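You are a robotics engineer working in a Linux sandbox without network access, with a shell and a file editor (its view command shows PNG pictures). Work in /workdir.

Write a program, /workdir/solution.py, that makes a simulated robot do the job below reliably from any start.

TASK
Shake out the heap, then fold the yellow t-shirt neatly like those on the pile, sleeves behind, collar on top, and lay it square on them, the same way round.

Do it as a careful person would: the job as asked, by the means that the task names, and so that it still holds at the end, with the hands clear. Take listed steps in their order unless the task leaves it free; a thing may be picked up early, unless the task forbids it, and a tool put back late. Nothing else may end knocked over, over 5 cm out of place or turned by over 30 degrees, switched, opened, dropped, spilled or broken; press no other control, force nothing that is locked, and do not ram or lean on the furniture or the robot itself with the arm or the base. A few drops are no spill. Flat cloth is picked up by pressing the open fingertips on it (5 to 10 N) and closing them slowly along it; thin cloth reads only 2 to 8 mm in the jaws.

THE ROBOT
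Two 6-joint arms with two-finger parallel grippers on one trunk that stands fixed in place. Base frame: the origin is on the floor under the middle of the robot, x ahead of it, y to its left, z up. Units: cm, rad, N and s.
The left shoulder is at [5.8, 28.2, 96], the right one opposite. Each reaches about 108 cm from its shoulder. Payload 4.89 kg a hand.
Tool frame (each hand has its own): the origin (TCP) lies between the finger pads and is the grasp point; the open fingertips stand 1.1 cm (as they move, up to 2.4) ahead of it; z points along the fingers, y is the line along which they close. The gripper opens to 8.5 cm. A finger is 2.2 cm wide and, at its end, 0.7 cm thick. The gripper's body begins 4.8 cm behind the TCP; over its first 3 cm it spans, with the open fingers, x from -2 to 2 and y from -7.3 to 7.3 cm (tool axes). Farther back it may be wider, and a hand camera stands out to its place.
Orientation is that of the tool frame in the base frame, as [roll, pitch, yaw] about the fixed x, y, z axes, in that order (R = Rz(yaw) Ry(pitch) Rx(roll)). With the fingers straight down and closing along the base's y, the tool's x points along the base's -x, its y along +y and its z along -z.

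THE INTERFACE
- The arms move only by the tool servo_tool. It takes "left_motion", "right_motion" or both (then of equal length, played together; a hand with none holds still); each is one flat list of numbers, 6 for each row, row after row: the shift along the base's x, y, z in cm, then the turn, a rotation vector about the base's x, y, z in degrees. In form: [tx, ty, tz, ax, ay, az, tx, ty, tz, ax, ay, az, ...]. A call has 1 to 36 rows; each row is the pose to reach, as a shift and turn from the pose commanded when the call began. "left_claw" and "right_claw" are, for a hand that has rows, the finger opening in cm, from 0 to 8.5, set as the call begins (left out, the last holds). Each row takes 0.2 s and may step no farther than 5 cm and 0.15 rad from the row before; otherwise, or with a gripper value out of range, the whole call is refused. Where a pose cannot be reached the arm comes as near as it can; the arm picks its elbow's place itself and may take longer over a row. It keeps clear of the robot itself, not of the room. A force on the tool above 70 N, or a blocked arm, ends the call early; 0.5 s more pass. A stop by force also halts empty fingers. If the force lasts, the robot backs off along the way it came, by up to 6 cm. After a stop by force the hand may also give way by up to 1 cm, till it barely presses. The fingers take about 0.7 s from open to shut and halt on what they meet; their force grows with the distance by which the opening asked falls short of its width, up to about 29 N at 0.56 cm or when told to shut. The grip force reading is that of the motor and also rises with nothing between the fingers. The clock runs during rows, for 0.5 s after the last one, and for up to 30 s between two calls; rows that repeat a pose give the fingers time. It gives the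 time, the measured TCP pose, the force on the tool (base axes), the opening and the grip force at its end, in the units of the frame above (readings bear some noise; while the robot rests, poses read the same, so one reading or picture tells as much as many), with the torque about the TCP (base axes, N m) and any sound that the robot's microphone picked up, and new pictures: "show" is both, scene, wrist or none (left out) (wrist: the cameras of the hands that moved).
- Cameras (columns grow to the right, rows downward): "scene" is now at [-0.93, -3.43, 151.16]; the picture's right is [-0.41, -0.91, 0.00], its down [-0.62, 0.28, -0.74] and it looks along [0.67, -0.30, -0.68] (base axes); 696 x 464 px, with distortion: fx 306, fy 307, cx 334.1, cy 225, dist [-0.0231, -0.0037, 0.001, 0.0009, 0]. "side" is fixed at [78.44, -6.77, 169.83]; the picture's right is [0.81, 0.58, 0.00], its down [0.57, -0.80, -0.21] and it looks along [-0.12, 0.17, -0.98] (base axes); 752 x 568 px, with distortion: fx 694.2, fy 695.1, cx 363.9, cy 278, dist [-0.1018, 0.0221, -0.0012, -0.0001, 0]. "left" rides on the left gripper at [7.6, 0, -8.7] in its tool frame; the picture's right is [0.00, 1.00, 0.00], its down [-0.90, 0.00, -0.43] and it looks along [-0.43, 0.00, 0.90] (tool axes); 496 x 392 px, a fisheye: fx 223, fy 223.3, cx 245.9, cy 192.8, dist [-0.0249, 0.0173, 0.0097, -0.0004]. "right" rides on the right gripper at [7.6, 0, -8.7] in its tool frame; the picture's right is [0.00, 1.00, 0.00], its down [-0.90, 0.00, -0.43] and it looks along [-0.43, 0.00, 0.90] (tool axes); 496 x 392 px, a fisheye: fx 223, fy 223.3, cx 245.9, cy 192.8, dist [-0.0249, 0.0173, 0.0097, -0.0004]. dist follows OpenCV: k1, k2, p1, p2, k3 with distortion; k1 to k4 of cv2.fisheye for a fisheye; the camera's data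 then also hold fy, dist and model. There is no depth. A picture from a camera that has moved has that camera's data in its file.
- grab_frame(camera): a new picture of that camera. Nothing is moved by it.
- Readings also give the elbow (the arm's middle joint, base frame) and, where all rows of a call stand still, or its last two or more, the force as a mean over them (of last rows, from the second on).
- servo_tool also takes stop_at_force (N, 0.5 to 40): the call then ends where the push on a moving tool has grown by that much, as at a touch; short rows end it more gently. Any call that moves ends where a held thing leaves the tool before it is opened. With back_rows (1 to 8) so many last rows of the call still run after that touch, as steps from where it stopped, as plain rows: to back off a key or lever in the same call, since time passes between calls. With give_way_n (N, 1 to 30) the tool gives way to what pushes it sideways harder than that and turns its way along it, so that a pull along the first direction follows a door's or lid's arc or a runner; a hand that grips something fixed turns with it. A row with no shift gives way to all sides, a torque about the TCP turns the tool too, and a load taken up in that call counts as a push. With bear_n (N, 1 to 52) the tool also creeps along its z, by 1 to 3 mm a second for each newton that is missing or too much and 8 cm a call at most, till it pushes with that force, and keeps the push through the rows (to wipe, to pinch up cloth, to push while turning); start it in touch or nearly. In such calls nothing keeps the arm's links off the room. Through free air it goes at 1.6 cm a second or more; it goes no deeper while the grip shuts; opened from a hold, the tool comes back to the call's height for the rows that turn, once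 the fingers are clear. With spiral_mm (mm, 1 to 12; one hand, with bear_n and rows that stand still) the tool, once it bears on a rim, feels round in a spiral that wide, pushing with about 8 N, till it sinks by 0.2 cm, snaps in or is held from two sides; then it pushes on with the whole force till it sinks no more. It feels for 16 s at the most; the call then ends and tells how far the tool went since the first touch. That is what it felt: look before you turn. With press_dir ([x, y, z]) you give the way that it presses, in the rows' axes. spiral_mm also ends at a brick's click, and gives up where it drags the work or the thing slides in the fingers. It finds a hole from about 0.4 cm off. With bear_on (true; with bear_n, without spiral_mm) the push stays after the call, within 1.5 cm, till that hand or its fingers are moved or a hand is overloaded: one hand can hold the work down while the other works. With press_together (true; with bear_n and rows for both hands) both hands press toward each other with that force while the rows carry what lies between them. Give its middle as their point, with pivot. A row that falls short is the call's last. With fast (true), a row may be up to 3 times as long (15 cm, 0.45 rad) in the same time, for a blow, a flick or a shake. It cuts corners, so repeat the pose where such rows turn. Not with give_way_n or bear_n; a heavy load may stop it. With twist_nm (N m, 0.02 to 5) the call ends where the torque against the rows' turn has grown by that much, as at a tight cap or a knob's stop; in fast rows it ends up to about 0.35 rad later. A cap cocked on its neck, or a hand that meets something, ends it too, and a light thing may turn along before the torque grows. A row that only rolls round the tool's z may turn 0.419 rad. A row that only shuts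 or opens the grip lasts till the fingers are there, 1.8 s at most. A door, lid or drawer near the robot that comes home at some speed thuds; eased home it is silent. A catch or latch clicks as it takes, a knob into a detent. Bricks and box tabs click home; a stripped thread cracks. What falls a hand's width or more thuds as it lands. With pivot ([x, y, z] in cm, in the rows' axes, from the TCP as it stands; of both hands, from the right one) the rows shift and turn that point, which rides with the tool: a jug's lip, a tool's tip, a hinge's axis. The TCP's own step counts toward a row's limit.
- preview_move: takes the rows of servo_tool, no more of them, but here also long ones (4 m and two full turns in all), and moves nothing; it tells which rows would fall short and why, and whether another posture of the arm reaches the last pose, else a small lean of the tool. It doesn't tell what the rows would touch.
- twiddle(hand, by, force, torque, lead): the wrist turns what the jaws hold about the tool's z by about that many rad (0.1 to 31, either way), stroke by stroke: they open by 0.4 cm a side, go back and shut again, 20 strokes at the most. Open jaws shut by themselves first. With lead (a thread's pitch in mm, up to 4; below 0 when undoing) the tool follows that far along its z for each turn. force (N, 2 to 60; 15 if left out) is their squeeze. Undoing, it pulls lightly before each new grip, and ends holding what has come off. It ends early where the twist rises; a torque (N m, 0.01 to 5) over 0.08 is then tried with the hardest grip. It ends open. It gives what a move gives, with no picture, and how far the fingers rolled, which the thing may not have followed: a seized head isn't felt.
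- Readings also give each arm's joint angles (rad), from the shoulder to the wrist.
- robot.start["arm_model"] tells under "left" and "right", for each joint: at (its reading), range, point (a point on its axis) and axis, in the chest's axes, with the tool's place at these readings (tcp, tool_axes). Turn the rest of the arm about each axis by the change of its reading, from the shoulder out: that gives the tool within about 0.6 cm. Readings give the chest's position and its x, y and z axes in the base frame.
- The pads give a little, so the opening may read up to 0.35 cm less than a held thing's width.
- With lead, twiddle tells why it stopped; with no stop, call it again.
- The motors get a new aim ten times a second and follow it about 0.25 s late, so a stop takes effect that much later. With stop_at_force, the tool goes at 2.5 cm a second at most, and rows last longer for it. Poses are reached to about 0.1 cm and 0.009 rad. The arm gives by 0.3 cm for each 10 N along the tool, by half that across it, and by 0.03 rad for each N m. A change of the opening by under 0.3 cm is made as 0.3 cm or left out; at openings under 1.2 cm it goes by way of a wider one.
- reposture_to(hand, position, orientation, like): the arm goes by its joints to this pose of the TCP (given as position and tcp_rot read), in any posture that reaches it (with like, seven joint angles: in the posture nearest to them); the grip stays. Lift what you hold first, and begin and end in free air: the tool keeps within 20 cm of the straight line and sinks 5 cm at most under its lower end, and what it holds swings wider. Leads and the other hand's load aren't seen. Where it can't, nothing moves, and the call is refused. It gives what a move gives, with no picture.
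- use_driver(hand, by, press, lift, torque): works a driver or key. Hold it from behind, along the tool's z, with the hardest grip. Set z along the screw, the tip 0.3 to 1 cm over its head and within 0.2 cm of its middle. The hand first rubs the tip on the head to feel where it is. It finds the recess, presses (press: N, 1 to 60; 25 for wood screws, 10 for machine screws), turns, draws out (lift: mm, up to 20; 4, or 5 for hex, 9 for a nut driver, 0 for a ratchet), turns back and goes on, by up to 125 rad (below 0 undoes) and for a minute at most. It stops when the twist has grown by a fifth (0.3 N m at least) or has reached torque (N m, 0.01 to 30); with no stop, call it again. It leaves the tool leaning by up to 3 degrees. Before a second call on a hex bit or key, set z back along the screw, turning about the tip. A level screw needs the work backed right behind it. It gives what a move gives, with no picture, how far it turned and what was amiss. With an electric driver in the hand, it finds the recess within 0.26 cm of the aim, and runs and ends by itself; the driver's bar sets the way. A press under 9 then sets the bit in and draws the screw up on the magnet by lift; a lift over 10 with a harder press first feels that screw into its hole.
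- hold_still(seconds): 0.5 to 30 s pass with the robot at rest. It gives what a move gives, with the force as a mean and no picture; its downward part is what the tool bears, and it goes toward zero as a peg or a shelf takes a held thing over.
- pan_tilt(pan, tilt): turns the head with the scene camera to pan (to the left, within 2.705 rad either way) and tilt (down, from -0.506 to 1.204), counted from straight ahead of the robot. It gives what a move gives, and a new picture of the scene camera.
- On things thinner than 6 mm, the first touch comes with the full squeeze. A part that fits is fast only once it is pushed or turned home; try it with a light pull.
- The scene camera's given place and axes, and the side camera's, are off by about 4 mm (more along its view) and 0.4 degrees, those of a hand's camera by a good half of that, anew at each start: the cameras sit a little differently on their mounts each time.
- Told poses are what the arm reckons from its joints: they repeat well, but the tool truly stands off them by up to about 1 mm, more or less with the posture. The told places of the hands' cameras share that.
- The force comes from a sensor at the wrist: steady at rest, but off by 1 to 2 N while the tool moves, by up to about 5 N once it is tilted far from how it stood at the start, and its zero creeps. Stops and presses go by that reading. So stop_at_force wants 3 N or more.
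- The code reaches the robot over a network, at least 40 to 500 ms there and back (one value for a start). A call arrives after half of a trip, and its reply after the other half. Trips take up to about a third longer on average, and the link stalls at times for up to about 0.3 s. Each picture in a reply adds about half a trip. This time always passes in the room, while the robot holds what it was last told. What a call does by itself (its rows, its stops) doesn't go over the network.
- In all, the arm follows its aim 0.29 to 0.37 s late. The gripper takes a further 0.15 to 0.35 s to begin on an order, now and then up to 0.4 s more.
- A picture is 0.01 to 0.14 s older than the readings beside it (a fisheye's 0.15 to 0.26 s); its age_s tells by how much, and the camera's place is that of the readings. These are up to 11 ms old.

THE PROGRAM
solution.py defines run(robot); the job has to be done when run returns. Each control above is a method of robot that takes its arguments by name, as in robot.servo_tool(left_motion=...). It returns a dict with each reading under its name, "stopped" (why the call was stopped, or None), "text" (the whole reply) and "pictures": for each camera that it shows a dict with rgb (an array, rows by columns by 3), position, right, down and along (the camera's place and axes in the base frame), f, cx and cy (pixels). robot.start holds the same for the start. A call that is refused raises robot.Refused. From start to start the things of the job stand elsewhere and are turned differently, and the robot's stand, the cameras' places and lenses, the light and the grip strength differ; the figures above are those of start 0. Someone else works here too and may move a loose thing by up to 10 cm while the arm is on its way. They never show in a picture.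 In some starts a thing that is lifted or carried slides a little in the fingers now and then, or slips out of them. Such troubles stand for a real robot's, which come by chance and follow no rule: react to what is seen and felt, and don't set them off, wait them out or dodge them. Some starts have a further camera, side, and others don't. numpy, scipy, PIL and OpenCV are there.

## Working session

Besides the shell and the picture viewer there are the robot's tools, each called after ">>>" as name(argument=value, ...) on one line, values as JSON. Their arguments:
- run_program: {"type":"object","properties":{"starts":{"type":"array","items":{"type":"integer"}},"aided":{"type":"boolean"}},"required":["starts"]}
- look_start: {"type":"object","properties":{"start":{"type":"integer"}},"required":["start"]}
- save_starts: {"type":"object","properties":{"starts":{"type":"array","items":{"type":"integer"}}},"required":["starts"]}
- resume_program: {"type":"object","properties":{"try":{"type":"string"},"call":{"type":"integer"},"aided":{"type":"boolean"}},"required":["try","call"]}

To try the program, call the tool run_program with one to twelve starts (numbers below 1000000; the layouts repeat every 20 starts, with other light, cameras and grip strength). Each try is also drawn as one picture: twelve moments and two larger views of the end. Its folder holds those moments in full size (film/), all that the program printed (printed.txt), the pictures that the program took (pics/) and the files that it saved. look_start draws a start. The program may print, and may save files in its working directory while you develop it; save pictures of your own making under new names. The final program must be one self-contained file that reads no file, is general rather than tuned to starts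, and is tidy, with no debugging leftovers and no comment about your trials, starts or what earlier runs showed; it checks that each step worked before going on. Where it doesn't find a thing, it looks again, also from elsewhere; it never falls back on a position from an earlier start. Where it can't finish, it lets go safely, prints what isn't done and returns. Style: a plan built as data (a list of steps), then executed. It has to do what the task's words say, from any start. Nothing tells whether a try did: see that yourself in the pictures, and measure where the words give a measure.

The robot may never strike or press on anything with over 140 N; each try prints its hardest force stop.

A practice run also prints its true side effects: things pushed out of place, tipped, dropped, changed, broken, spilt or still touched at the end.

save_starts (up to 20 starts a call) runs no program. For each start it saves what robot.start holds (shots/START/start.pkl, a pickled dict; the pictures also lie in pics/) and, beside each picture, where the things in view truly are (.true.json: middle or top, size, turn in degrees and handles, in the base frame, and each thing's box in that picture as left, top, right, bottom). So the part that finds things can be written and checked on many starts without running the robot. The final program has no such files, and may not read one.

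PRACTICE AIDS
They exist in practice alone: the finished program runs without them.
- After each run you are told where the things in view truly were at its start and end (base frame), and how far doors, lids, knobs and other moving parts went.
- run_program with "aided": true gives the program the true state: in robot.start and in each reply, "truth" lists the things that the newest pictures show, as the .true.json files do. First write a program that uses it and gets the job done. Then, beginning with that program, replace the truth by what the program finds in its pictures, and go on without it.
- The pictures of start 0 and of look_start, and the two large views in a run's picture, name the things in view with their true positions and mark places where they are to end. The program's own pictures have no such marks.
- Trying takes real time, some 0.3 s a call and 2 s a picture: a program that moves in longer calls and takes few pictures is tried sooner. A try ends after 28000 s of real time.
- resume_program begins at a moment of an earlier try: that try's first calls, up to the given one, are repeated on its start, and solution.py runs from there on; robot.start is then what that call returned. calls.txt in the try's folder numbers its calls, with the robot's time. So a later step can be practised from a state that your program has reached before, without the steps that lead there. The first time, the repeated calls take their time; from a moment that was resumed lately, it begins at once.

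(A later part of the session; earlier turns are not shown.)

View /workdir/tmp/looks.png

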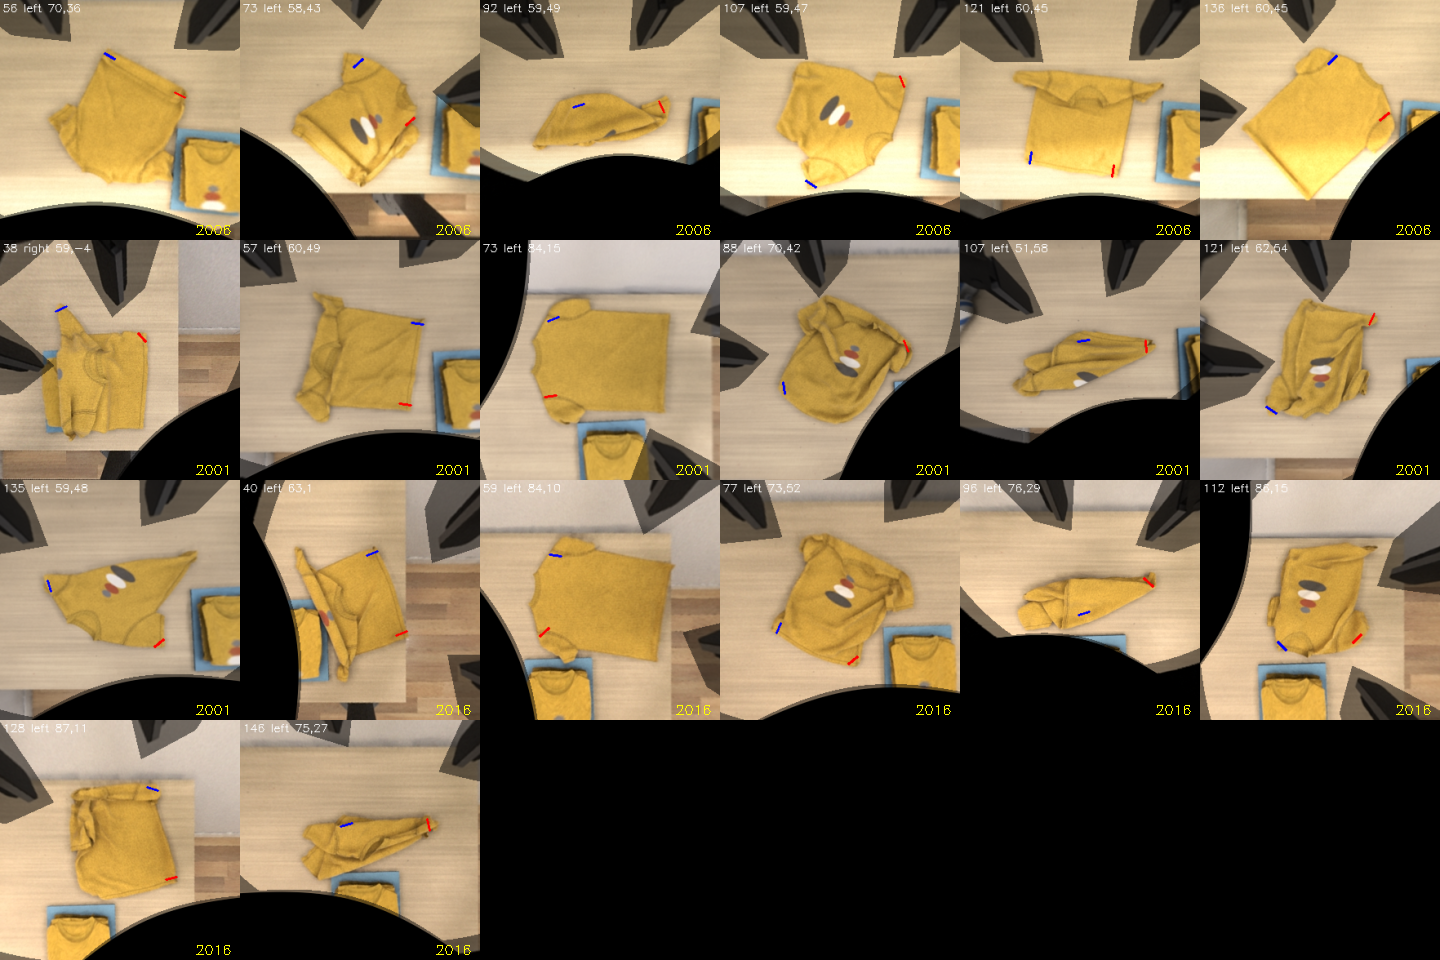

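```bash
cd /workdir && ls && wc -l src/*.py && cat src/*.py > solution.py && python3 -m py_compile solution.py && awk 'length>120' solution.py | wc -l && cat src/g_job.py
```

```text
__pycache__
cam.py
dev.py
devres.py
devrun.py
devvar.py
devx.py
exp.py
fake.py
layouts.json
mont.py
pics
plc.py
runs
shots
solution.py
src
src_009
src_015
src_016
src_017
src_018
src_019
src_020
src_021
src_old
start0
tab.py
tmp
   88 src/a_head.py
  355 src/b_arm.py
  120 src/c_cam.py
  178 src/d_fit.py
  230 src/e_see.py
  354 src/f_act.py
  334 src/g_job.py
 1659 total
0

# ---------------------------------------------------------------- the job

FOLD = np.array([10.1, 10.2])  # how far from the middle the strip's edges are to lie, at the hem and at the collar
TOP_HALF = 24.0                # from the collar's tips to where the strip is folded
GRIP_INSET = 3.4               # from the strip's edges to the hands that lift it
HEM_DRIFT = 0.027              # the hem drifts outward as the strip is turned, so it is folded askew by this share
CONE = np.array([(0, -2), (9, 20), (8, 44), (-9, 44), (-10, 20)])
FLAT = mirrored([(17.6, 0), (17.6, 26), (20, 34), (14, 44), (6, 48)])
MOST_MOVES = 36
FRESH_START = 12               # a shirt is taken off the pile again only with so many moves left


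def trailing(run, drop):
    """The course that lays out cloth which hangs down by `drop` over a distance `run`."""
    return [(run, drop + 1), (run - 3, run - 1), (5, 5.2), (0, 1.2)]


def sideslip(middle, way, target):
    """How much too far the ends of a doubled strip would be dragged sideways or back on their way to a target.

    The hands set out from its middle along the heading `way`."""
    shift = target.out([0, 37]) - middle - 11 * heading(way)
    ways = heading(way + np.linspace(0, wrap(target.yaw + 180 - way), 5))
    return (length(shift[..., None, :] - (shift @ ways.T).clip(0)[..., None] * ways).min(-1) - 10).clip(0)


def folding_effort(hands, place):
    """How awkward tucking the sides and lifting the strip are, with the shirt at a place."""
    tucks = [hands.effort(place(np.array([side * 9, 43])), place(np.array([side * 10, 2])), True) for side in SIDES]
    middle, hem, board = place(np.array([0, 23])), place(np.zeros(2)), hands.room.board
    slip = sideslip(middle, bearing(hem - middle).mean(), Frame(board.out([0, -8]), board.yaw))
    cramp = hands.strain("left", place(np.array([-11, 23])), 0, 0)
    return tucks, hands.effort(place(np.array([-8, 23])), place(np.array([8, 23]))) + 0.2 * (slip.clip(0, 40) + cramp)


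def tucking_twist(hands, side, place):
    return hands.twist(place.out([(10 * side, 2), (10 * side, 43)]), place.yaw + 90)


def draping(hands, point, closing, **details):
    """One hand lifts the shirt, shakes it and drapes it at full length."""
    def sequel(place):
        return hands.effort(place(np.array([0, 41])), place(np.zeros(2)))

    return Move(np.array([point]), [closing], np.zeros((1, 2)), CONE, trailing(48, 50), 56.0, sequel,
                shake=True, pace=3.5, **details)


def shake_out(job, shirt):
    """One hand takes an end that sticks out of the heap, or a shirt that has come to lie badly on the pile."""
    room = job.room
    if shirt is None:
        spot = room.board.out(np.roll([(6, 5), (0, -6), (-6, 5)], job.missed, 0)[0])
        return [draping(job.hands, spot, room.board.yaw + turn, level=room.pile_top - room.height + 0.8)
                for turn in (0, 90)]
    tips = shirt.tips() + [(corner, -20.0) for corner in shirt.corners()]
    ranked = sorted(tips, key=lambda tip: 0.5 * tip[0][0] - min(tip[1], 2.5))
    ranked = [tip for tip, _ in ranked if room.off_pile(tip) > 2.5]
    first = job.missed % max(len(ranked), 1)
    inset = 1.7 + job.deeper()
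    return [draping(job.hands, tip + inset * unit(shirt.centre - tip), bearing(shirt.centre - tip) + 90, cost=40 * rank)
            for rank, tip in enumerate((ranked[first:] + ranked[:first])[:3])]


def spread(job, shirt):
    """Both hands take the ends of the draped shirt; of a half open one the sleeves, or a corner that is new to them."""
    corners = shirt.corners()
    if length(corners[0] - corners[1]) < 33:
        return []

    def sequel(place):
        hem, ends = (job.hands.effort(place(spot * [-1, 1]), place(spot)) for spot in np.array([(16, 1), (25, 35)]))
        return 0.7 * hem + 0.6 * ends

    def holding(ends, half, outline, run, drop, cost):
        points, inwards = zip(*(shirt.inset(end, 1.8 + job.deeper()) for end in ends))
        return Move(np.array(points), np.add(inwards, 90), np.array([(-half, 34), (half, 34)]), mirrored(outline),
                    trailing(run, drop), drop + 8, sequel, stretch=55 - 2 * half, shake=True, cost=cost)

    if shirt.area < 800 and job.tried[1] == job.missed:
        ends = sorted(corners[:2], key=lambda end: -(end - shirt.centre) @ across(shirt.centre))
        return [holding(ends, 25, [(17.6, 0), (17.6, 28), (27, 31), (27, 36)], run, 34, 34 - run) for run in (34, 29)]
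    pairs = [(pair, 0) for pair in shirt.sleeves() if shirt.area > 700]
    pairs += [(pair, 25) for pair in itertools.combinations(corners, 2)]
    return [holding(pair[::order], 22, [(19, -2), (25, 36)], 36, 42, cost) for pair, cost in pairs for order in SIDES
            if length(pair[0] - pair[1]) > 15 and not job.just_held(pair)]


def lay_flat(job, shirt):
    """Both hands take the corners of the hem, and the shirt is shaken and laid out at full length.

    If that has not done it they take the shoulders: a rolled hem then falls open, and the shirt can be turned over."""
    if shirt.skirt is None:
        return []
    corners, asides = shirt.hem_corners(shirt.skirt), np.array(SIDES)
    by_shoulders = job.just_held(corners)
    face = -1 if by_shoulders and shirt.print is None else 1
    if by_shoulders:
        tops = shirt.extent(shirt.skirt, 13.5 * asides, 1)[1]
        points = shirt.skirt.out(np.column_stack([13.5 * asides, tops - 2.8 - job.deeper() / 2]))
        marks = np.column_stack([face * 13.5 * asides, [41.5] * 2])
    else:
        points = np.array([shirt.inset(corner, 2.4 + job.deeper() / 2)[0] for corner in corners])
        marks = np.column_stack([15.8 * asides, [1.7] * 2])

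    def sequel(place):
        tucks, lift = folding_effort(job.hands, place)
        hem = job.hands.effort(place(np.array([-16, 1])), place(np.array([16, 1])), True)
        return by_shoulders * hem + (face > 0) * (1.5 * np.minimum(*tucks) + 0.2 * lift)

    def outlook(place):
        return min(tucking_twist(job.hands, side, place) for side in SIDES) if face > 0 else 0.0

    return [Move(points, [bearing(points[0] - points[1]) + 90] * 2, marks, FLAT, trailing(run, 45), 52, sequel, outlook,
                 stretch=7, shake=True, cost=cost) for run, cost in ((45, 0), (41, 25))]


def tucked(shirt, side):
    """Whether a side of a flat shirt is folded under along a straight line at the right place."""
    line, bulge = shirt.edge(side)
    return bulge < 1.3 and (abs(line - FOLD) < [3.3, 2.1]).all()


def fold_line(shirt, side, distances):
    """Where to pinch near hem and shoulder, as nearly at distances from the middle as there is cloth."""
    spots = []
    for end, level in enumerate((2.4, shirt.size - 4.6)):
        present = side * shirt.extent(shirt.front, level, 0)[int(side > 0)][0]
        aside = side * min(distances[end], present - 1.0)
        spots.append((aside, shirt.extent(shirt.front, aside, 1)[end][0] + (2.2, -2.4)[end]))
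    spots = np.array(spots)
    return spots if spots[0, 1] < 6.5 and spots[1, 1] > shirt.size - 8 and min(side * spots[:, 0]) > 6.0 else None


def tuck_first_side(job, shirt):
    """Lifted along the fold and laid down again, the shirt drags that side and its sleeve under itself."""
    moves = []
    for side in SIDES if shirt.front else ():
        wanted = FOLD - 0.5
        marks = fold_line(shirt, side, wanted)
        if marks is None:
            continue

        def sequel(place, side=side):
            tucks, lift = folding_effort(job.hands, place)
            return tucks[SIDES.index(-side)] + 1.3 * lift

        def outlook(place, side=side):
            lift = job.hands.twist(place.out([(-7, 23.5), (7, 23.5)]), place.yaw, stacked=True)
            return tucking_twist(job.hands, -side, place) + lift

        outline = np.array([(11, 0), (10, 46), (6, 48), (-6, 48), (-22, 39), (-22, 29), (-17.6, 27), (-17.6, 0)])
        course = [(29, 35), (24, 22), (14, 9), (10, 4.5), (5, 3.2), (0, 1.0)]
        cost = 8.0 * (shirt.edge(side)[1] < 1.3) + (wanted - side * marks[:, 0]) @ [10, 30]
        moves.append(Move(shirt.front.out(marks), [shirt.front.yaw + 90] * 2, marks, outline * [side, 1], course, 42.0,
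                          sequel, outlook, opening=4.8, stretch=5.5, pace=2.6, cost=cost))
    return moves


def tuck_second_side(job, shirt):
    """The other fold is lifted just enough for its side to swing under."""
    moves = []
    for side in SIDES if shirt.front else ():
        wanted = FOLD - [0.7, 0.3] * (shirt.edge(-side)[0] - FOLD) + 0.1
        line, bulge = shirt.edge(side)
        spots = fold_line(shirt, side, wanted)
        if tucked(shirt, -side) and (line - wanted).max() + bulge > 2.0 and spots is not None:
            outline = mirrored([(FOLD[0], 0), (FOLD[1], SHIRT_LENGTH)])
            course = [(4.0, 6), (14.8, 15.0), (12.0, 8.7), (9.0, 4.5), (4.3, 3.2), (0, 1.0)]
            moves.append(Move(shirt.front.out(spots), [shirt.front.yaw + 90] * 2, spots - [1.1 * side, 0], outline,
                              course, target=shirt.front, opening=3.8, slide=tuple(-1.7 * side * shirt.front.axes[0]),
                              stretch=2.0, pace=2.2))
    return moves


def fold_onto_pile(job, shirt):
    """Lifted by its middle, the strip folds in half; it is trailed onto the pile with the chest up.

    Its sides stay in best if its ends never leave the table, so it hangs free only where that cannot be done."""
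    if not (shirt.front and all(tucked(shirt, side) for side in SIDES)):
        return []
    left, right = (shirt.edge(side)[0] for side in (-1, 1))
    excess = left + right - 2 * FOLD
    if excess.max() > 2.6 or excess.min() < -2.0 or abs(left - right)[1] > 3.0:
        return []
    job.measure_pile()
    hem, collar = shirt.front.out(np.column_stack([(right - left) / 2, [0, shirt.size]]))
    turn = wrap(job.pile.yaw - bearing(collar - hem))
    strip = Frame(collar - TOP_HALF * unit(collar - hem), bearing(collar - hem) - HEM_DRIFT * turn)
    marks = np.outer([-1, 1], [np.mean([left, right]) - GRIP_INSET, 0])
    rise = job.room.pile_top - job.room.height
    high, low = np.array([[(24.5, 25), (22, 20), (13, 12), (4.5, 4.8), (0, 1.9)],
                          [(27, 13.5 - rise), (20, 9.5), (13, 8.5), (4.5, 4.8), (0, 1.9)]]) + [0, rise]
    hanging = Move(strip.out(marks), [strip.yaw] * 2, marks, box([20, 24]) + [0, 9], high, 26 + rise,
                   target=Frame(job.pile.out([0.2, -8.0]), job.pile.yaw), opening=5.0, stacked=True, pace=2.3, cost=30)
    moves = [hanging]
    for swerve, retreat in lattice([0.0, 0.35], [0.0, 12.0]):
        slip = sideslip(strip.out([0, retreat]), strip.yaw + 180 + swerve * turn, hanging.target)
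        moves.append(replace(hanging, course=low, carry=16.0, swerve=swerve, retreat=retreat,
                             cost=40 * swerve + 2 * (retreat + slip)))
    return moves


@dataclass
class Step:
    name: str
    moves: object   # the moves that would do this step; none if the shirt is not ready for it
    tries: int      # how often it is tried before the job goes back to an earlier step


PLAN = [
    Step("shake out the heap", shake_out, MOST_MOVES),
    Step("spread the shirt", spread, 5),
    Step("lay it flat, face up", lay_flat, 4),
    Step("fold one side and its sleeve behind", tuck_first_side, 4),
    Step("fold the other side behind", tuck_second_side, 2),
    Step("fold it in half onto the pile", fold_onto_pile, 3),
]


class Job:
    """Works through the plan: after each move a look at the shirt tells which step it is ready for."""

    def __init__(self, robot):
        self.body = Body(robot)
        self.eyes = Eyes(self.body)
        self.room = self.hands = self.pile = self.model = None
        self.tried = [0] * len(PLAN)
        self.reached = self.missed = 0
        self.let_go, self.on_pile = None, False

    def begin(self):
        """Finds the table, the pile and the heap."""
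        sights = self.eyes.find_room()
        self.room, self.hands = self.body.room, Hands(self.body, self.eyes)
        found = [(sight.grid, self.eyes.cloth_in(sight)) for sight in sights]
        middles = [grid.points[mask].mean(0) for grid, mask in found if mask is not None]
        return (np.median(middles, 0) if middles else self.room.board.origin + [30, 0]) + box([32, 32])

    def deeper(self):
        """How much farther inside an edge to pinch after misses: an end that stands up looks longer than it is."""
        return 1.6 * min(self.missed, 3)

    def just_held(self, points):
        """Whether the hands last let go of the cloth at all of some points."""
        return length(np.array(points)[:, None] - self.let_go).min(1).max() < 9

    def measure_pile(self):
        """Finds the middle of the pile's top shirt and which way its collar points."""
        self.model = self.eyes.view_pile(-0.6, 0.5, (0, 0))
        middle, board = self.model.bounds.mean(0), self.room.board
        turned = self.model.mark is not None and self.model.mark[1] > middle[1]
        self.pile = Frame(board.out(middle), board.yaw + 180 * turned)

    def choose(self, shirt):
        """The latest step of the plan that the shirt is ready for and that the arms can do."""
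        if shirt is None and not self.on_pile:
            raise Setback("the shirt is not to be seen")
        for number, step in reversed(list(enumerate(PLAN if shirt and self.let_go is not None else PLAN[:1]))):
            if self.tried[number] < step.tries:
                choice = self.hands.plan(step.moves(self, shirt))
                if choice:
                    return number, *choice
        raise Setback("the shirt is out of reach")

    def recover(self):
        """After a setback the hands let go; cloth that still hangs from one is draped on the table first."""
        body, hands, outline = self.body, self.hands, None
        hanging = [hand for hand in hands.held() if body.pose(hand)[2] > self.room.height + 12][:1]
        hands.let_go([hand for hand in HANDS if hand not in hanging and body.width(hand) < 6.0], 4.0)
        for hand in hanging:
            pose = body.pose(hand)
            move = draping(hands, pose[:2], pose[3] + 90)
            marks = {hand: move.marks[0]}
            way = Way({hand: pose}, marks, *hands.places(move, marks)[0][1:], 0.0)
            outline, self.let_go, self.tried[1:] = way.place().out(move.outline), way.ends(), [0] * (len(PLAN) - 1)
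            try:
                body.transit(hands.lifting(move, way)[-1])
                hands.lay(move, way)
            except Setback:
                hands.let_go([hand], 4.0)
        return outline

    def lies_well(self):
        """Whether the shirt lies square on the pile, with nothing sticking out and its print like theirs."""
        corners = self.room.board.into(self.pile.out([(-9, 7), (9, 7)]))
        model, top = self.model, self.eyes.view_pile(1.5, 12, *corners)
        outward = np.array([[-1], [1]])
        beyond, jutting = outward * (top.bounds - model.bounds), outward * (top.bounds - top.bulk)
        if top.mark is None or (model.mark is not None and length(top.mark - model.mark) > 4.0):
            return False
        return (beyond < [2.4, 2.9]).all() and (beyond.sum(0) < [3.0, 3.8]).all() and (jutting < [1.6, 2.2]).all()

    def work(self):
        outline = self.begin()
        for moves_left in reversed(range(MOST_MOVES)):
            try:
                shirt = self.eyes.find_shirt(outline)
                outline = spaced(shirt.outline, 6.0) if shirt else outline
                self.reached, move, way = self.choose(shirt)
                self.tried[self.reached:] = [self.tried[self.reached] + 1] + [0] * (len(PLAN) - self.reached - 1)
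                print(f"{self.body.state['t']:.0f} s: {PLAN[self.reached].name}")
                last = self.reached == len(PLAN) - 1
                self.on_pile = last or shirt is None
                way = self.hands.make(move, way, None if self.missed else shirt)
                self.missed, self.let_go, self.on_pile = 0, way.ends(), last
                outline = way.place().out(move.outline)
                if last:
                    self.tried = [0] * len(PLAN)
                    if self.lies_well():
                        return True
                    print("Setback: the shirt does not lie neatly on the pile")
                    if moves_left < FRESH_START:
                        break
            except Setback as setback:
                print("Setback:", setback)
                self.missed += 1
                draped = self.recover()
                outline = outline if draped is None else draped
                if self.missed > 5:
                    break
        return False


def run(robot):
    job = Job(robot)
    try:
        if job.work():
            print("Done: the shirt lies folded on the pile")
            return
    except Setback as setback:
        print("Setback:", setback)
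    print("Not done:", "; ".join(step.name for step in PLAN[job.reached:]))
```

```bash
cd /workdir && ls -d */021* runs/021* tries/021* 2>/dev/null; cat tmp/lk.sh; bash tmp/lk.sh 021_start2013:45 021_start2033:45
```

```text
runs/021_start2000
runs/021_start2000
runs/021_start2001
runs/021_start2001
runs/021_start2003
runs/021_start2003
runs/021_start2006
runs/021_start2006
runs/021_start2010
runs/021_start2010
runs/021_start2011
runs/021_start2011
runs/021_start2012
runs/021_start2012
runs/021_start2013
runs/021_start2013
runs/021_start2014
runs/021_start2014
runs/021_start2016
runs/021_start2016
runs/021_start2019
runs/021_start2019
runs/021_start2033
runs/021_start2033
cd /workdir; for a in "$@"; do IFS=: read r lo hi <<< "$a"; python3 tmp/looks.py $r ${lo:-4} ${hi:-999} only >/dev/null; cp tmp/looks.png tmp/lk_$r.png; done
python3 - "$@" <<'PY'
import sys,cv2,numpy as np
T=[]
for a in sys.argv[1:]:
    r=a.split(':')[0]; im=cv2.imread(f'/workdir/tmp/lk_{r}.png')
    for i in range(0,im.shape[0],294):
        for j in range(0,im.shape[1],294):
            t=im[i:i+294,j:j+294]
            if t.any(): t=cv2.resize(t,(240,240),interpolation=cv2.INTER_AREA); cv2.putText(t,r[-4:],(195,234),0,.45,(0,255,255),1); T.append(t)
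T+=[T[0]*0]*(-len(T)%6); cv2.imwrite('/workdir/tmp/looks.png',np.vstack([np.hstack(T[i:i+6]) for i in range(0,len(T),6)]))
PY
```

View /workdir/tmp/looks.png

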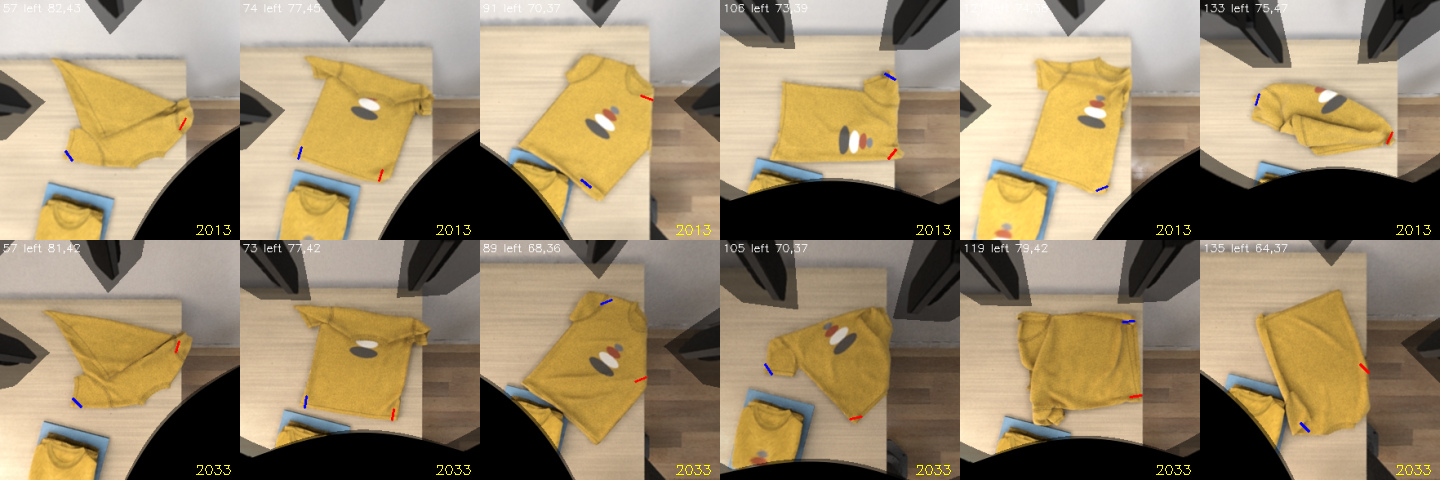

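```bash
cd /workdir && for r in 2013 2033 2011 2019; do echo == $r; grep -v '^ ' runs/021_start$r/printed.txt | head -30; done; for r in 1013 1033 1053 1073; do echo == $r; cat runs/0*_start$r/printed.txt | head -30; done; cat tmp/exp21.py
```

```text
== 2013
layout 13 flips [0]
14 s: shake out the heap
45 s: spread the shirt
84 s: spread the shirt
131 s: spread the shirt
173 s: lay it flat, face up
231 s: fold one side and its sleeve behind
294 s: spread the shirt
334 s: shake out the heap
368 s: spread the shirt
Not done: spread the shirt; lay it flat, face up; fold one side and its sleeve behind; fold the other side behind; fold it in half onto the pile
== 2033
layout 13 flips [0]
14 s: shake out the heap
44 s: spread the shirt
86 s: spread the shirt
133 s: spread the shirt
172 s: lay it flat, face up
230 s: lay it flat, face up
279 s: spread the shirt
320 s: lay it flat, face up
371 s: lay it flat, face up
Not done: lay it flat, face up; fold one side and its sleeve behind; fold the other side behind; fold it in half onto the pile
== 2011
layout 11 flips [1]
10 s: shake out the heap
46 s: spread the shirt
84 s: lay it flat, face up
130 s: lay it flat, face up
170 s: lay it flat, face up
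216 s: fold one side and its sleeve behind
264 s: fold the other side behind
291 s: fold it in half onto the pile
Setback: the shirt does not lie neatly on the pile
Not done: fold it in half onto the pile
== 2019
layout 19 flips [1]
10 s: shake out the heap
52 s: spread the shirt
87 s: lay it flat, face up
132 s: lay it flat, face up
175 s: lay it flat, face up
221 s: fold one side and its sleeve behind
268 s: fold the other side behind
292 s: fold one side and its sleeve behind
333 s: fold the other side behind
Not done: fold the other side behind; fold it in half onto the pile
== 1013
16 s: shake out the heap
51 s: spread the shirt
93 s: shake out the heap
124 s: spread the shirt
167 s: shake out the heap
206 s: spread the shirt
249 s: shake out the heap
287 s: spread the shirt
Setback: the cloth is not in the fingers
330 s: spread the shirt
378 s: shake out the heap
414 s: spread the shirt
459 s: spread the shirt
502 s: shake out the heap
537 s: spread the shirt
579 s: shake out the heap
617 s: spread the shirt
660 s: shake out the heap
697 s: spread the shirt
Setback: the shirt has been moved
710 s: spread the shirt
Setback: the shirt has been moved
723 s: spread the shirt
Setback: the shirt has been moved
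736 s: spread the shirt
Setback: the shirt has been moved
751 s: spread the shirt
Setback: the shirt has been moved
765 s: shake out the heap
800 s: spread the shirt
== 1033
14 s: shake out the heap
44 s: spread the shirt
84 s: lay it flat, face up
124 s: fold one side and its sleeve behind
179 s: fold one side and its sleeve behind
Setback: there is no clear way for the arms
218 s: fold one side and its sleeve behind
Setback: there is no clear way for the arms
257 s: fold one side and its sleeve behind
Setback: there is no clear way for the arms
297 s: lay it flat, face up
343 s: fold one side and its sleeve behind
387 s: spread the shirt
435 s: fold one side and its sleeve behind
476 s: fold one side and its sleeve behind
549 s: fold one side and its sleeve behind
604 s: fold one side and its sleeve behind
Setback: there is no clear way for the arms
634 s: lay it flat, face up
673 s: lay it flat, face up
719 s: spread the shirt
760 s: lay it flat, face up
804 s: fold one side and its sleeve behind
859 s: fold one side and its sleeve behind
Setback: there is no clear way for the arms
889 s: fold one side and its sleeve behind
Setback: there is no clear way for the arms
920 s: fold one side and its sleeve behind
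Setback: there is no clear way for the arms
953 s: lay it flat, face up
== 1053
14 s: shake out the heap
49 s: spread the shirt
86 s: spread the shirt
126 s: spread the shirt
166 s: spread the shirt
202 s: spread the shirt
238 s: shake out the heap
278 s: spread the shirt
Setback: the cloth is not in the fingers
315 s: shake out the heap
352 s: spread the shirt
393 s: spread the shirt
Setback: the cloth is not in the fingers
439 s: spread the shirt
476 s: spread the shirt
516 s: spread the shirt
Setback: the cloth is not in the fingers
559 s: spread the shirt
594 s: lay it flat, face up
636 s: fold one side and its sleeve behind
684 s: fold the other side behind
708 s: fold it in half onto the pile
Done: the shirt lies folded on the pile
== 1073
14 s: shake out the heap
46 s: spread the shirt
88 s: spread the shirt
126 s: spread the shirt
167 s: lay it flat, face up
211 s: shake out the heap
248 s: spread the shirt
291 s: spread the shirt
331 s: lay it flat, face up
373 s: fold one side and its sleeve behind
433 s: fold the other side behind
459 s: fold it in half onto the pile
Setback: the shirt does not lie neatly on the pile
520 s: lay it flat, face up
Setback: the cloth is not in the fingers
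557 s: lay it flat, face up
Setback: the cloth is not in the fingers
594 s: lay it flat, face up
Setback: the cloth is not in the fingers
628 s: shake out the heap
664 s: spread the shirt
703 s: lay it flat, face up
745 s: shake out the heap
776 s: spread the shirt
815 s: spread the shirt
857 s: lay it flat, face up
898 s: fold one side and its sleeve behind
965 s: fold the other side behind
Not done: fold the other side behind; fold it in half onto the pile


# ---- practice only
MOST_MOVES, FRESH_START = 9, 99
_run, _lay, _spread = run, lay_flat, spread
PILES = %s


def run(robot):
    board = [t for t in robot.start["truth"] if "board" in t["name"]]
    k = int(length(np.array(PILES) - board[0]["centre"][:2]).argmin()) if board else -1
    flips = [{3: 1, 11: 1, 19: 1, 0: 1, 12: 2, 6: 2}.get(k, 0)]
    print("layout", k, "flips", flips)

    def lay(job, shirt):
        if flips[0] and shirt.skirt is not None:
            flips[0] -= 1
            keep, job.let_go = job.let_go, np.zeros((2, 2))
            moves = _lay(job, shirt)
            job.let_go = keep
            hem = lambda place: job.hands.effort(place(np.array([-13, 42])), place(np.array([13, 42])), True)
            return [replace(m, marks=m.marks * [-1, 1], closings=[m.closings[0] - 90] * 2, outlook=None, sequel=hem) for m in moves]
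        moves = _lay(job, shirt)
        if moves:
            print("  marks", moves[0].marks.round().tolist(), "print", shirt.print is not None)
        return moves

    def spr(job, shirt):
        moves = _spread(job, shirt)
        if k in (1, 16) and job.tried[1] == 0:
            moves = [replace(m, points=m.points[::-1], closings=m.closings[::-1]) for m in moves]
        return moves

    PLAN[2].moves, PLAN[1].moves = lay, spr
    _run(robot)
```

```bash
cd /workdir && cat src/f_act.py
```

```text
# ---------------------------------------------------------------- handling cloth

PRESS = 7.0      # N on the open fingertips
HOLDING = 0.12   # the least opening with cloth in the fingers
STACK = 0.52     # the least opening with all layers of a folded strip in them
TIPS = 2.8       # how high the TCP is when the fingertips touch


def middle_of(marks):
    return np.mean(list(marks.values()), 0)


def line_of(marks):
    return marks["left"] - marks["right"] if len(marks) == 2 else 1e-6 * heading(0.0)


def by_fingertips(poses):
    """Shifts leaning hands so that their fingertips come to where the TCPs were."""
    return {hand: pose - np.pad(1.6 * np.sin(np.radians(length(pose[4:]))) * unit(pose[4:]), (0, 4))
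            for hand, pose in poses.items()}


@dataclass
class Move:
    """Pinching the cloth, lifting it and laying it down so that it takes the shape of a model."""
    points: np.ndarray        # where to pinch
    closings: list            # the headings along which the fingers close
    marks: np.ndarray         # the same points in the model
    outline: np.ndarray       # the model's outline
    course: list              # the hands' way down: how far back over the cloth, and how high
    carry: float = 0.0        # the height to which it is lifted; none if part of it stays where it lies
    sequel: object = None     # how awkward the next move is, given a map from the model to the table
    outlook: object = None    # a closer but slower judgement of that, given where the model lies
    target: Frame = None      # where the model is to lie, if that is not left free
    level: float = 0.0        # how high above the table the cloth lies
    opening: float = 4.0
    stacked: bool = False     # whether the layers under the top one must be in the fingers too
    swerve: float = None      # if it is doubled over on the table: the share of the turn that is made meanwhile
    retreat: float = 0.0      # and how far it is first drawn toward its collar
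    slide: tuple = (0.0, 0.0)  # shift of the hands while they close
    stretch: float = 0.0      # how much wider than the marks the hands go: till taut, if the cloth hangs free
    shake: bool = False
    pace: float = 3.3         # cm a row while laying
    cost: float = 0.0


@dataclass
class Way:
    """How a move is made."""
    pinches: dict        # the hands' poses as they take the cloth
    marks: dict          # what they hold, in the model
    centre: np.ndarray   # where they end
    angle: float         # the heading from the right hand to the left one there
    span: float          # their distance

    def ends(self):
        return self.centre + np.outer([0.5, -0.5], self.span * heading(self.angle))

    def place(self):
        """Where the model comes to lie."""
        turn = Frame([0, 0], self.angle - bearing(line_of(self.marks)) + 90)
        return Frame(self.centre - turn.out(middle_of(self.marks)), turn.yaw)

    def trail(self, move):
        """The direction in which the cloth trails from the hands' line."""
        inward = np.mean(move.outline, 0) - middle_of(self.marks)
        return np.sign(across(line_of(self.marks)) @ inward) * across(heading(self.angle))


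class Hands:
    """Plans and makes moves."""

    def __init__(self, body, eyes):
        self.body, self.eyes, self.room = body, eyes, body.room
        self.touches = []

    def strain(self, hand, points, height, most_lean):
        """The cost of taking a hand to points: a little for leaning, much for being out of reach."""
        reach = [self.body.arms[hand].reach(points, self.room.height + TIPS + height, lean) for lean in (0, most_lean)]
        wall = points[..., 0] - self.room.back + 5.5
        other, = (arm for name, arm in self.body.arms.items() if name != hand)
        crowding = (32 - length(points - other.base[:2])).clip(0)
        return 8 / (height + 10) * (1 - reach[0]).clip(0) + 10 * (np.maximum(1 - reach[1], wall)).clip(0) + crowding

    def crossing(self, left, right):
        """The cost of one hand standing in the way of the other arm."""
        cost = 0.0
        for arm, own, other in zip(self.body.arms.values(), (left, right), (right, left)):
            off = 90 + wrap(arm.side * (bearing(other - own) - arm.azimuth(own)) + 90)
            cost = cost + 0.04 * (60 - off).clip(0) + 0.6 * (22 - off).clip(0)
        return cost

    def effort(self, left, right, either_way=False):
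        """How awkward it is to pinch at two points."""
        cost = self.strain("left", left, 0, 42) + self.strain("right", right, 0, 42) + self.crossing(left, right)
        return np.minimum(cost, self.effort(right, left)) if either_way else cost

    def twist(self, points, closing, stacked=False):
        """The cost of hands that could not stand square to a heading as they pinch at two points."""
        move = Move(points, [closing] * 2, points, points, [], stacked=stacked)
        choices = [(sum(abs(wrap(pose[3] - closing - 90, 180)) for pose in poses.values()), strain)
                   for _, grasps in self.grasps(move) for poses, strain in grasps]
        return min(((0.6 + stacked) * twist + max(strain - 6, 0) for twist, strain in choices), default=120)

    def places(self, move, marks, angles=None):
        """Where the hands can end a move: cost, their centre, and the heading from the right to the left one."""
        room, middle, along = self.room, middle_of(marks), bearing(line_of(marks))
        if move.target is not None:
            return [(0.0, move.target.out(middle), 90 + wrap(move.target.yaw + along - 180))]
        if angles is None:
            angles = np.arange(-22.5, 203, 7.5) if len(marks) == 2 else np.arange(-180, 180, 10.0)
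        centres = lattice(np.arange(room.front + 2, room.back - 5, 2.0), np.arange(room.right + 2, room.left, 2.0))
        centres = centres[np.min([self.strain(hand, centres, 0, 60) for hand in marks], 0) < 40]
        grid = Grid([room.back - 40, room.right + 70], 130, 1)
        things, edges = room.off_things(grid.points), room.inside(grid.points)
        rim = spaced(move.outline, 3.5)
        outline = np.vstack([rim, (rim[::4] + rim.mean(0)) / 2])
        found = []
        for angle in angles:
            way = Way({}, marks, np.zeros(2), angle, 0.0)
            place, (back, height) = way.place(), move.course[0]
            ends = {hand: centres + place.out(mark) for hand, mark in marks.items()}
            cost = sum(self.strain(hand, end, 2, 60) + self.strain(hand, end + back * way.trail(move), height, 80)
                       + 20 * (1.5 - room.inside(end)).clip(0) for hand, end in ends.items())
            cost += 0.5 * self.crossing(ends["left"], ends["right"]) if len(marks) == 2 else 0.0
            best = np.argsort(cost)[:700]
            cost, spots = cost[best], centres[best]
            cells = grid.cells(spots[:, None] + place.out(outline)).round().astype(int).clip(0, grid.size - 1)
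            gap, over = things[cells[..., 0], cells[..., 1]].min(1), (2 - edges[cells[..., 0], cells[..., 1]]).clip(0)
            cost += np.interp(gap, [-20, 0.5, 3.5, 8], [200, 12, 1.5, 0])
            cost += np.interp(over.mean(1), [0, 0.8, 2, 20], [0, 8, 60, 2000]) + 0.8 * over.max(1)
            if move.sequel:
                cost += move.sequel(lambda point: spots + place.out(point))
            found += [(cost[k], spots[k], angle) for k in np.argsort(cost)[range(12) if move.outlook else [0, 6]]]
        kept = []
        for cost, spot, angle in sorted(found, key=lambda place: place[0])[:60]:
            if sum(other[0] <= cost for other in kept) >= 8:
                break
            extra = move.outlook(Way({}, marks, spot, angle, 0.0).place()) if move.outlook else 0.0
            kept.append((cost + extra, spot, angle))
        return sorted(kept, key=lambda place: place[0])[:8]

    def pinches(self, move, points, yaws):
        """Poses whose fingertips touch points, and what they cost in lean and twist."""
        body, height = self.body, self.room.height + move.level + TIPS + 0.1
        poses = by_fingertips(body.stances({hand: [*point, height] for hand, point in points.items()}, yaws,
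                                           3.0 if move.stacked else 1.2, dict.fromkeys(points, 0.0)))
        cost = sum(0.12 * abs(pose[3] - yaws[hand]) + 0.06 * length(pose[4:]) for hand, pose in poses.items())
        return poses, cost + 20 * max(-body.course_margin([body.above(poses, 9), poses]), 0)

    def grasps(self, move):
        """Which hand can take which point and how it is turned: marks, poses and cost."""
        count = len(move.points)
        for hands in itertools.permutations(HANDS, count):
            points = dict(zip(hands, self.room.onto_table(move.points)))
            if sum(self.strain(hand, point, 0, 48) for hand, point in points.items()) > 60:
                continue
            azimuths = {hand: self.body.arms[hand].azimuth(point) for hand, point in points.items()}
            choices = []
            for flips in itertools.product((90, -90), repeat=count):
                yaws = {hand: azimuths[hand] + wrap(closing + flip - azimuths[hand])
                        for hand, closing, flip in zip(hands, move.closings, flips)}
                poses, cost = self.pinches(move, points, yaws)
                if cost < 40:
                    choices.append((poses, cost))
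            if choices:
                yield dict(zip(hands, np.asarray(move.marks, float))), choices

    @staticmethod
    def line(poses):
        """The centre of the hands and the heading from the right one to the left."""
        places = [pose[:2] for pose in poses.values()]
        if len(poses) == 1:
            return places[0], next(iter(poses.values()))[3]
        return np.mean(places, 0), 90 + wrap(bearing(poses["left"][:2] - poses["right"][:2]) - 90)

    def holding(self, move, way, centre, angle, height, span):
        """The poses of the hands that hold the cloth, each turned with their line as far as it can.

        On stacked cloth they also keep their lean, as a change of it would swing the layers askew."""
        turn = angle - self.line(way.pinches)[1]
        points = {hand: [*(centre + self.body.arms[hand].side * span / 2 * heading(angle)),
                         self.room.height + TIPS + height] for hand in way.pinches}
        yaws = {hand: pose[3] + turn for hand, pose in way.pinches.items()}
        if move.stacked:
            sways = {hand: pose[4:] @ heading(pose[3]) for hand, pose in way.pinches.items()}
            return by_fingertips(self.body.stances(points, yaws, 2.0, sways))
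        return self.body.stances(points, yaws, 0.4 if height > 15 else 0.9)

    def doubling(self, move, way):
        """Key poses that double a strip over and trail it round to its course, with its ends on the table."""
        centre, angle = self.line(way.pinches)
        count = int(abs(way.angle - angle) / 20) + 2
        angles = np.linspace(angle + move.swerve * (way.angle - angle), way.angle, count)
        trails = np.array([replace(way, angle=turned).trail(move) for turned in angles])
        drawn = move.retreat * replace(way, angle=angle).trail(move)
        tails = np.linspace(centre + drawn - 11 * trails[0], way.centre + (move.course[0][0] + 10) * trails[-1], count)
        stages = [(centre + 0.3 * drawn, angle, 7.0), (centre + drawn, angle, move.carry)]
        stages += [(middle, turned, move.carry - 3) for middle, turned in zip(tails - 10 * trails, angles)]
        return [self.holding(move, way, *stage, way.span) for stage in stages]

    def lifting(self, move, way):
        """Key poses from the pinch to where the cloth hangs, over the place that it is to take."""
        if not move.carry:
            return []
        if move.swerve is not None:
            return self.doubling(move, way)
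        centre, angle = self.line(way.pinches)
        span = 2 * length(next(iter(way.pinches.values()))[:2] - centre)
        back = move.course[0][0] * (0.6 if move.shake or move.stretch else 1.0)
        shift = way.centre + back * way.trail(move) - centre
        first = next((share for share in (0.0, 0.25, 0.5) if all(self.body.arms[hand].reach(
            pose[:2] + share * shift, pose[2] + move.carry, 50) > 0 for hand, pose in way.pinches.items())), 0.7)
        stages = [(0.1 * first, 0.0, move.level + 7.0), (first, 0.0, 0.9 * move.carry)]
        stages += [(first + (1 - first) * share, share, move.carry)
                   for share in np.linspace(0, 1, int(abs(way.angle - angle) / 25) + 2)[1:]]
        return [self.holding(move, way, centre + moved * shift, angle + turned * (way.angle - angle), height, span)
                for moved, turned, height in stages]

    def laying(self, move, way):
        return [self.holding(move, way, way.centre + back * way.trail(move), way.angle, height, way.span)
                for back, height in move.course]

    def margin(self, move, way, *before):
        """The least room that the arms have from some key poses on, till they have laid the cloth and left it."""
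        keys = [*before, *self.laying(move, way)]
        return self.body.course_margin([*keys, self.body.above(keys[-1], 9.0)])

    def make_room(self, move, way):
        """Chooses the end of a move anew, if the hands' real distance leaves no room for them there."""
        if self.margin(move, way) > -0.6:
            return way
        middle, scale = middle_of(way.marks), way.span / length(line_of(way.marks))
        marks = {hand: middle + scale * (mark - middle) for hand, mark in way.marks.items()}
        ways = [(cost, replace(way, centre=centre, angle=angle))
                for cost, centre, angle in self.places(move, marks, way.angle + np.arange(-15, 16, 7.5))]
        return min(ways, key=lambda trial: trial[0] + 25 * max(-self.margin(move, trial[1]), 0))[1]

    def plan(self, moves):
        """The easiest of some moves and the way to make it, or None if the arms can make none."""
        options = []
        for move in moves:
            for marks, choices in self.grasps(move):
                for (cost, centre, angle), (poses, strain) in itertools.product(self.places(move, marks), choices):
                    turn = angle - self.line(poses)[1]
                    for hand, pose in poses.items():
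                        arm = self.body.arms[hand]
                        roll = max(abs(pose[3] - arm.azimuth(pose)), abs(pose[3] + turn - arm.azimuth(centre)))
                        strain += 0.01 * roll + 0.15 * max(roll - 130, 0)
                    way = Way(poses, marks, centre, angle, length(line_of(marks)))
                    options.append((move.cost + cost + strain + 0.015 * abs(turn), move, way))
        best = None
        for cost, move, way in sorted(options, key=lambda option: option[0])[:14]:
            if best is not None and cost > best[0] - 1:
                break
            margin = self.margin(move, way, self.body.above(way.pinches, 9.0), way.pinches, *self.lifting(move, way))
            cost += 25 * max(-margin, 0)
            if margin > -1.2 and (best is None or cost < best[0]):
                best = cost, move, way
        return best and best[1:]

    def pinch(self, move, poses, force):
        """From just above, presses the open fingertips on the cloth and closes them along it."""
        body, room = self.body, self.room
        bias = np.mean([body.state[hand + "_ft_force"][2] for hand in poses])
        press = dict(bear_n=float(np.clip(force + bias, 3, 12)), press_dir=[0, 0, -1])
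        known = self.touches and not move.level
        body.go([body.above(poses, 0.0 if known else 1.4)], step=3.2)
        body.nudge(poses, rows=2 if known else 8, **press)
        body.nudge(poses, move.slide if any(move.slide) else 0.3 * heading(move.closings[0]), rows=6, claw=0.0, **press)
        felt = [body.pose(hand)[2] - TIPS for hand in poses if body.state[hand + "_ft_force"][2] - bias > 3]
        self.touches += [height for height in felt if abs(height - room.height) < 1.5]
        if self.touches:
            height = np.percentile(self.touches, 30) - 0.1
            room.pile_top += height - room.height
            room.height = height

    def bite_deeper(self, move, poses):
        """Lifted a little, the pinched cloth draws the layers under it into a ridge; the fingers take that anew."""
        body = self.body
        for bite, rise in enumerate((3.0, 1.7)):
            body.go([body.above(poses, rise)], step=1.5)
            if bite and min(body.width(hand) for hand in poses) > STACK:
                return
            body.nudge(poses, claw=move.opening - 0.5)
            self.pinch(move, poses, PRESS - 2)

    def held(self):
        return [hand for hand in HANDS if HOLDING < self.body.width(hand) < 2.0]

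    def check_grip(self, hands):
        if set(hands) - set(self.held()):
            raise Setback("the cloth is not in the fingers")

    def pull_taut(self, most):
        """Moves the hands apart till the cloth between them is taut; gives the distance to keep."""
        body = self.body
        poses = body.poses()
        line = poses["left"][:2] - poses["right"][:2]
        shift = max(most - length(line), 1.0) / 2 * np.array([*unit(line), 0, 0, 0, 0])
        keys = {hand: [body.arms[hand].least_lean(pose + body.arms[hand].side * shift)] for hand, pose in poses.items()}
        body.play(body.route(keys, step=max(length(shift) / 35, 0.45)), stop_at_force=3.5)
        return length(body.pose("left")[:2] - body.pose("right")[:2]) - 1.0

    def shake(self, hands):
        poses = self.body.poses(hands)
        centre, angle = self.line(poses)
        way = across(heading(angle)) if len(poses) == 2 else unit(centre)
        swing = np.array([*(-6.0 * np.sign(way @ centre) * way), -3.5, 0, 0, 0])
        beats = np.array([1, 2, 1, 0, 1, 2, 1, 0, 1, 0, 0])[:, None]
        for size in (1.0, 0.5):
            rows = {hand: pose + size * beats * swing for hand, pose in poses.items()}
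            if self.body.margin(rows) > -0.5:
                self.body.play(rows, fast=True)
                return

    def let_go(self, hands, opening):
        if hands:
            self.body.nudge(hands, claw=opening)
            with suppress(Setback):
                self.body.go([self.body.above(self.body.poses(hands), 9.0)])

    def lay(self, move, way):
        keys = self.laying(move, way)
        if move.carry:
            self.body.go(keys[:1], step=1.3 * move.pace, rest=2)
            self.check_grip(way.pinches)
        self.body.go(keys[bool(move.carry):], step=move.pace)
        self.let_go(way.pinches, move.opening)

    def make(self, move, way, shirt):
        """Makes a move and gives the way taken.

        It checks that the shirt, if one is given, is still where it was seen, and that the cloth is in the fingers."""
        body, hands = self.body, list(way.pinches)
        body.transit(body.above(way.pinches, 9.0), claw=move.opening, rest=1, show="wrist")
        if shirt and not all(self.eyes.still_there(shirt, hand, pose[:2]) for hand, pose in way.pinches.items()):
            raise Setback("the shirt has been moved")
        self.pinch(move, way.pinches, PRESS)
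        if move.stacked:
            self.bite_deeper(move, way.pinches)
        self.check_grip(hands)
        if move.carry:
            body.go(self.lifting(move, way), step=1.35 * move.pace)
            self.check_grip(hands)
        way = replace(way, span=way.span + move.stretch)
        if move.stretch and move.carry:
            way = self.make_room(move, replace(way, span=self.pull_taut(way.span)))
        if move.shake:
            self.shake(hands)
            self.check_grip(hands)
        self.lay(move, way)
        return way
```

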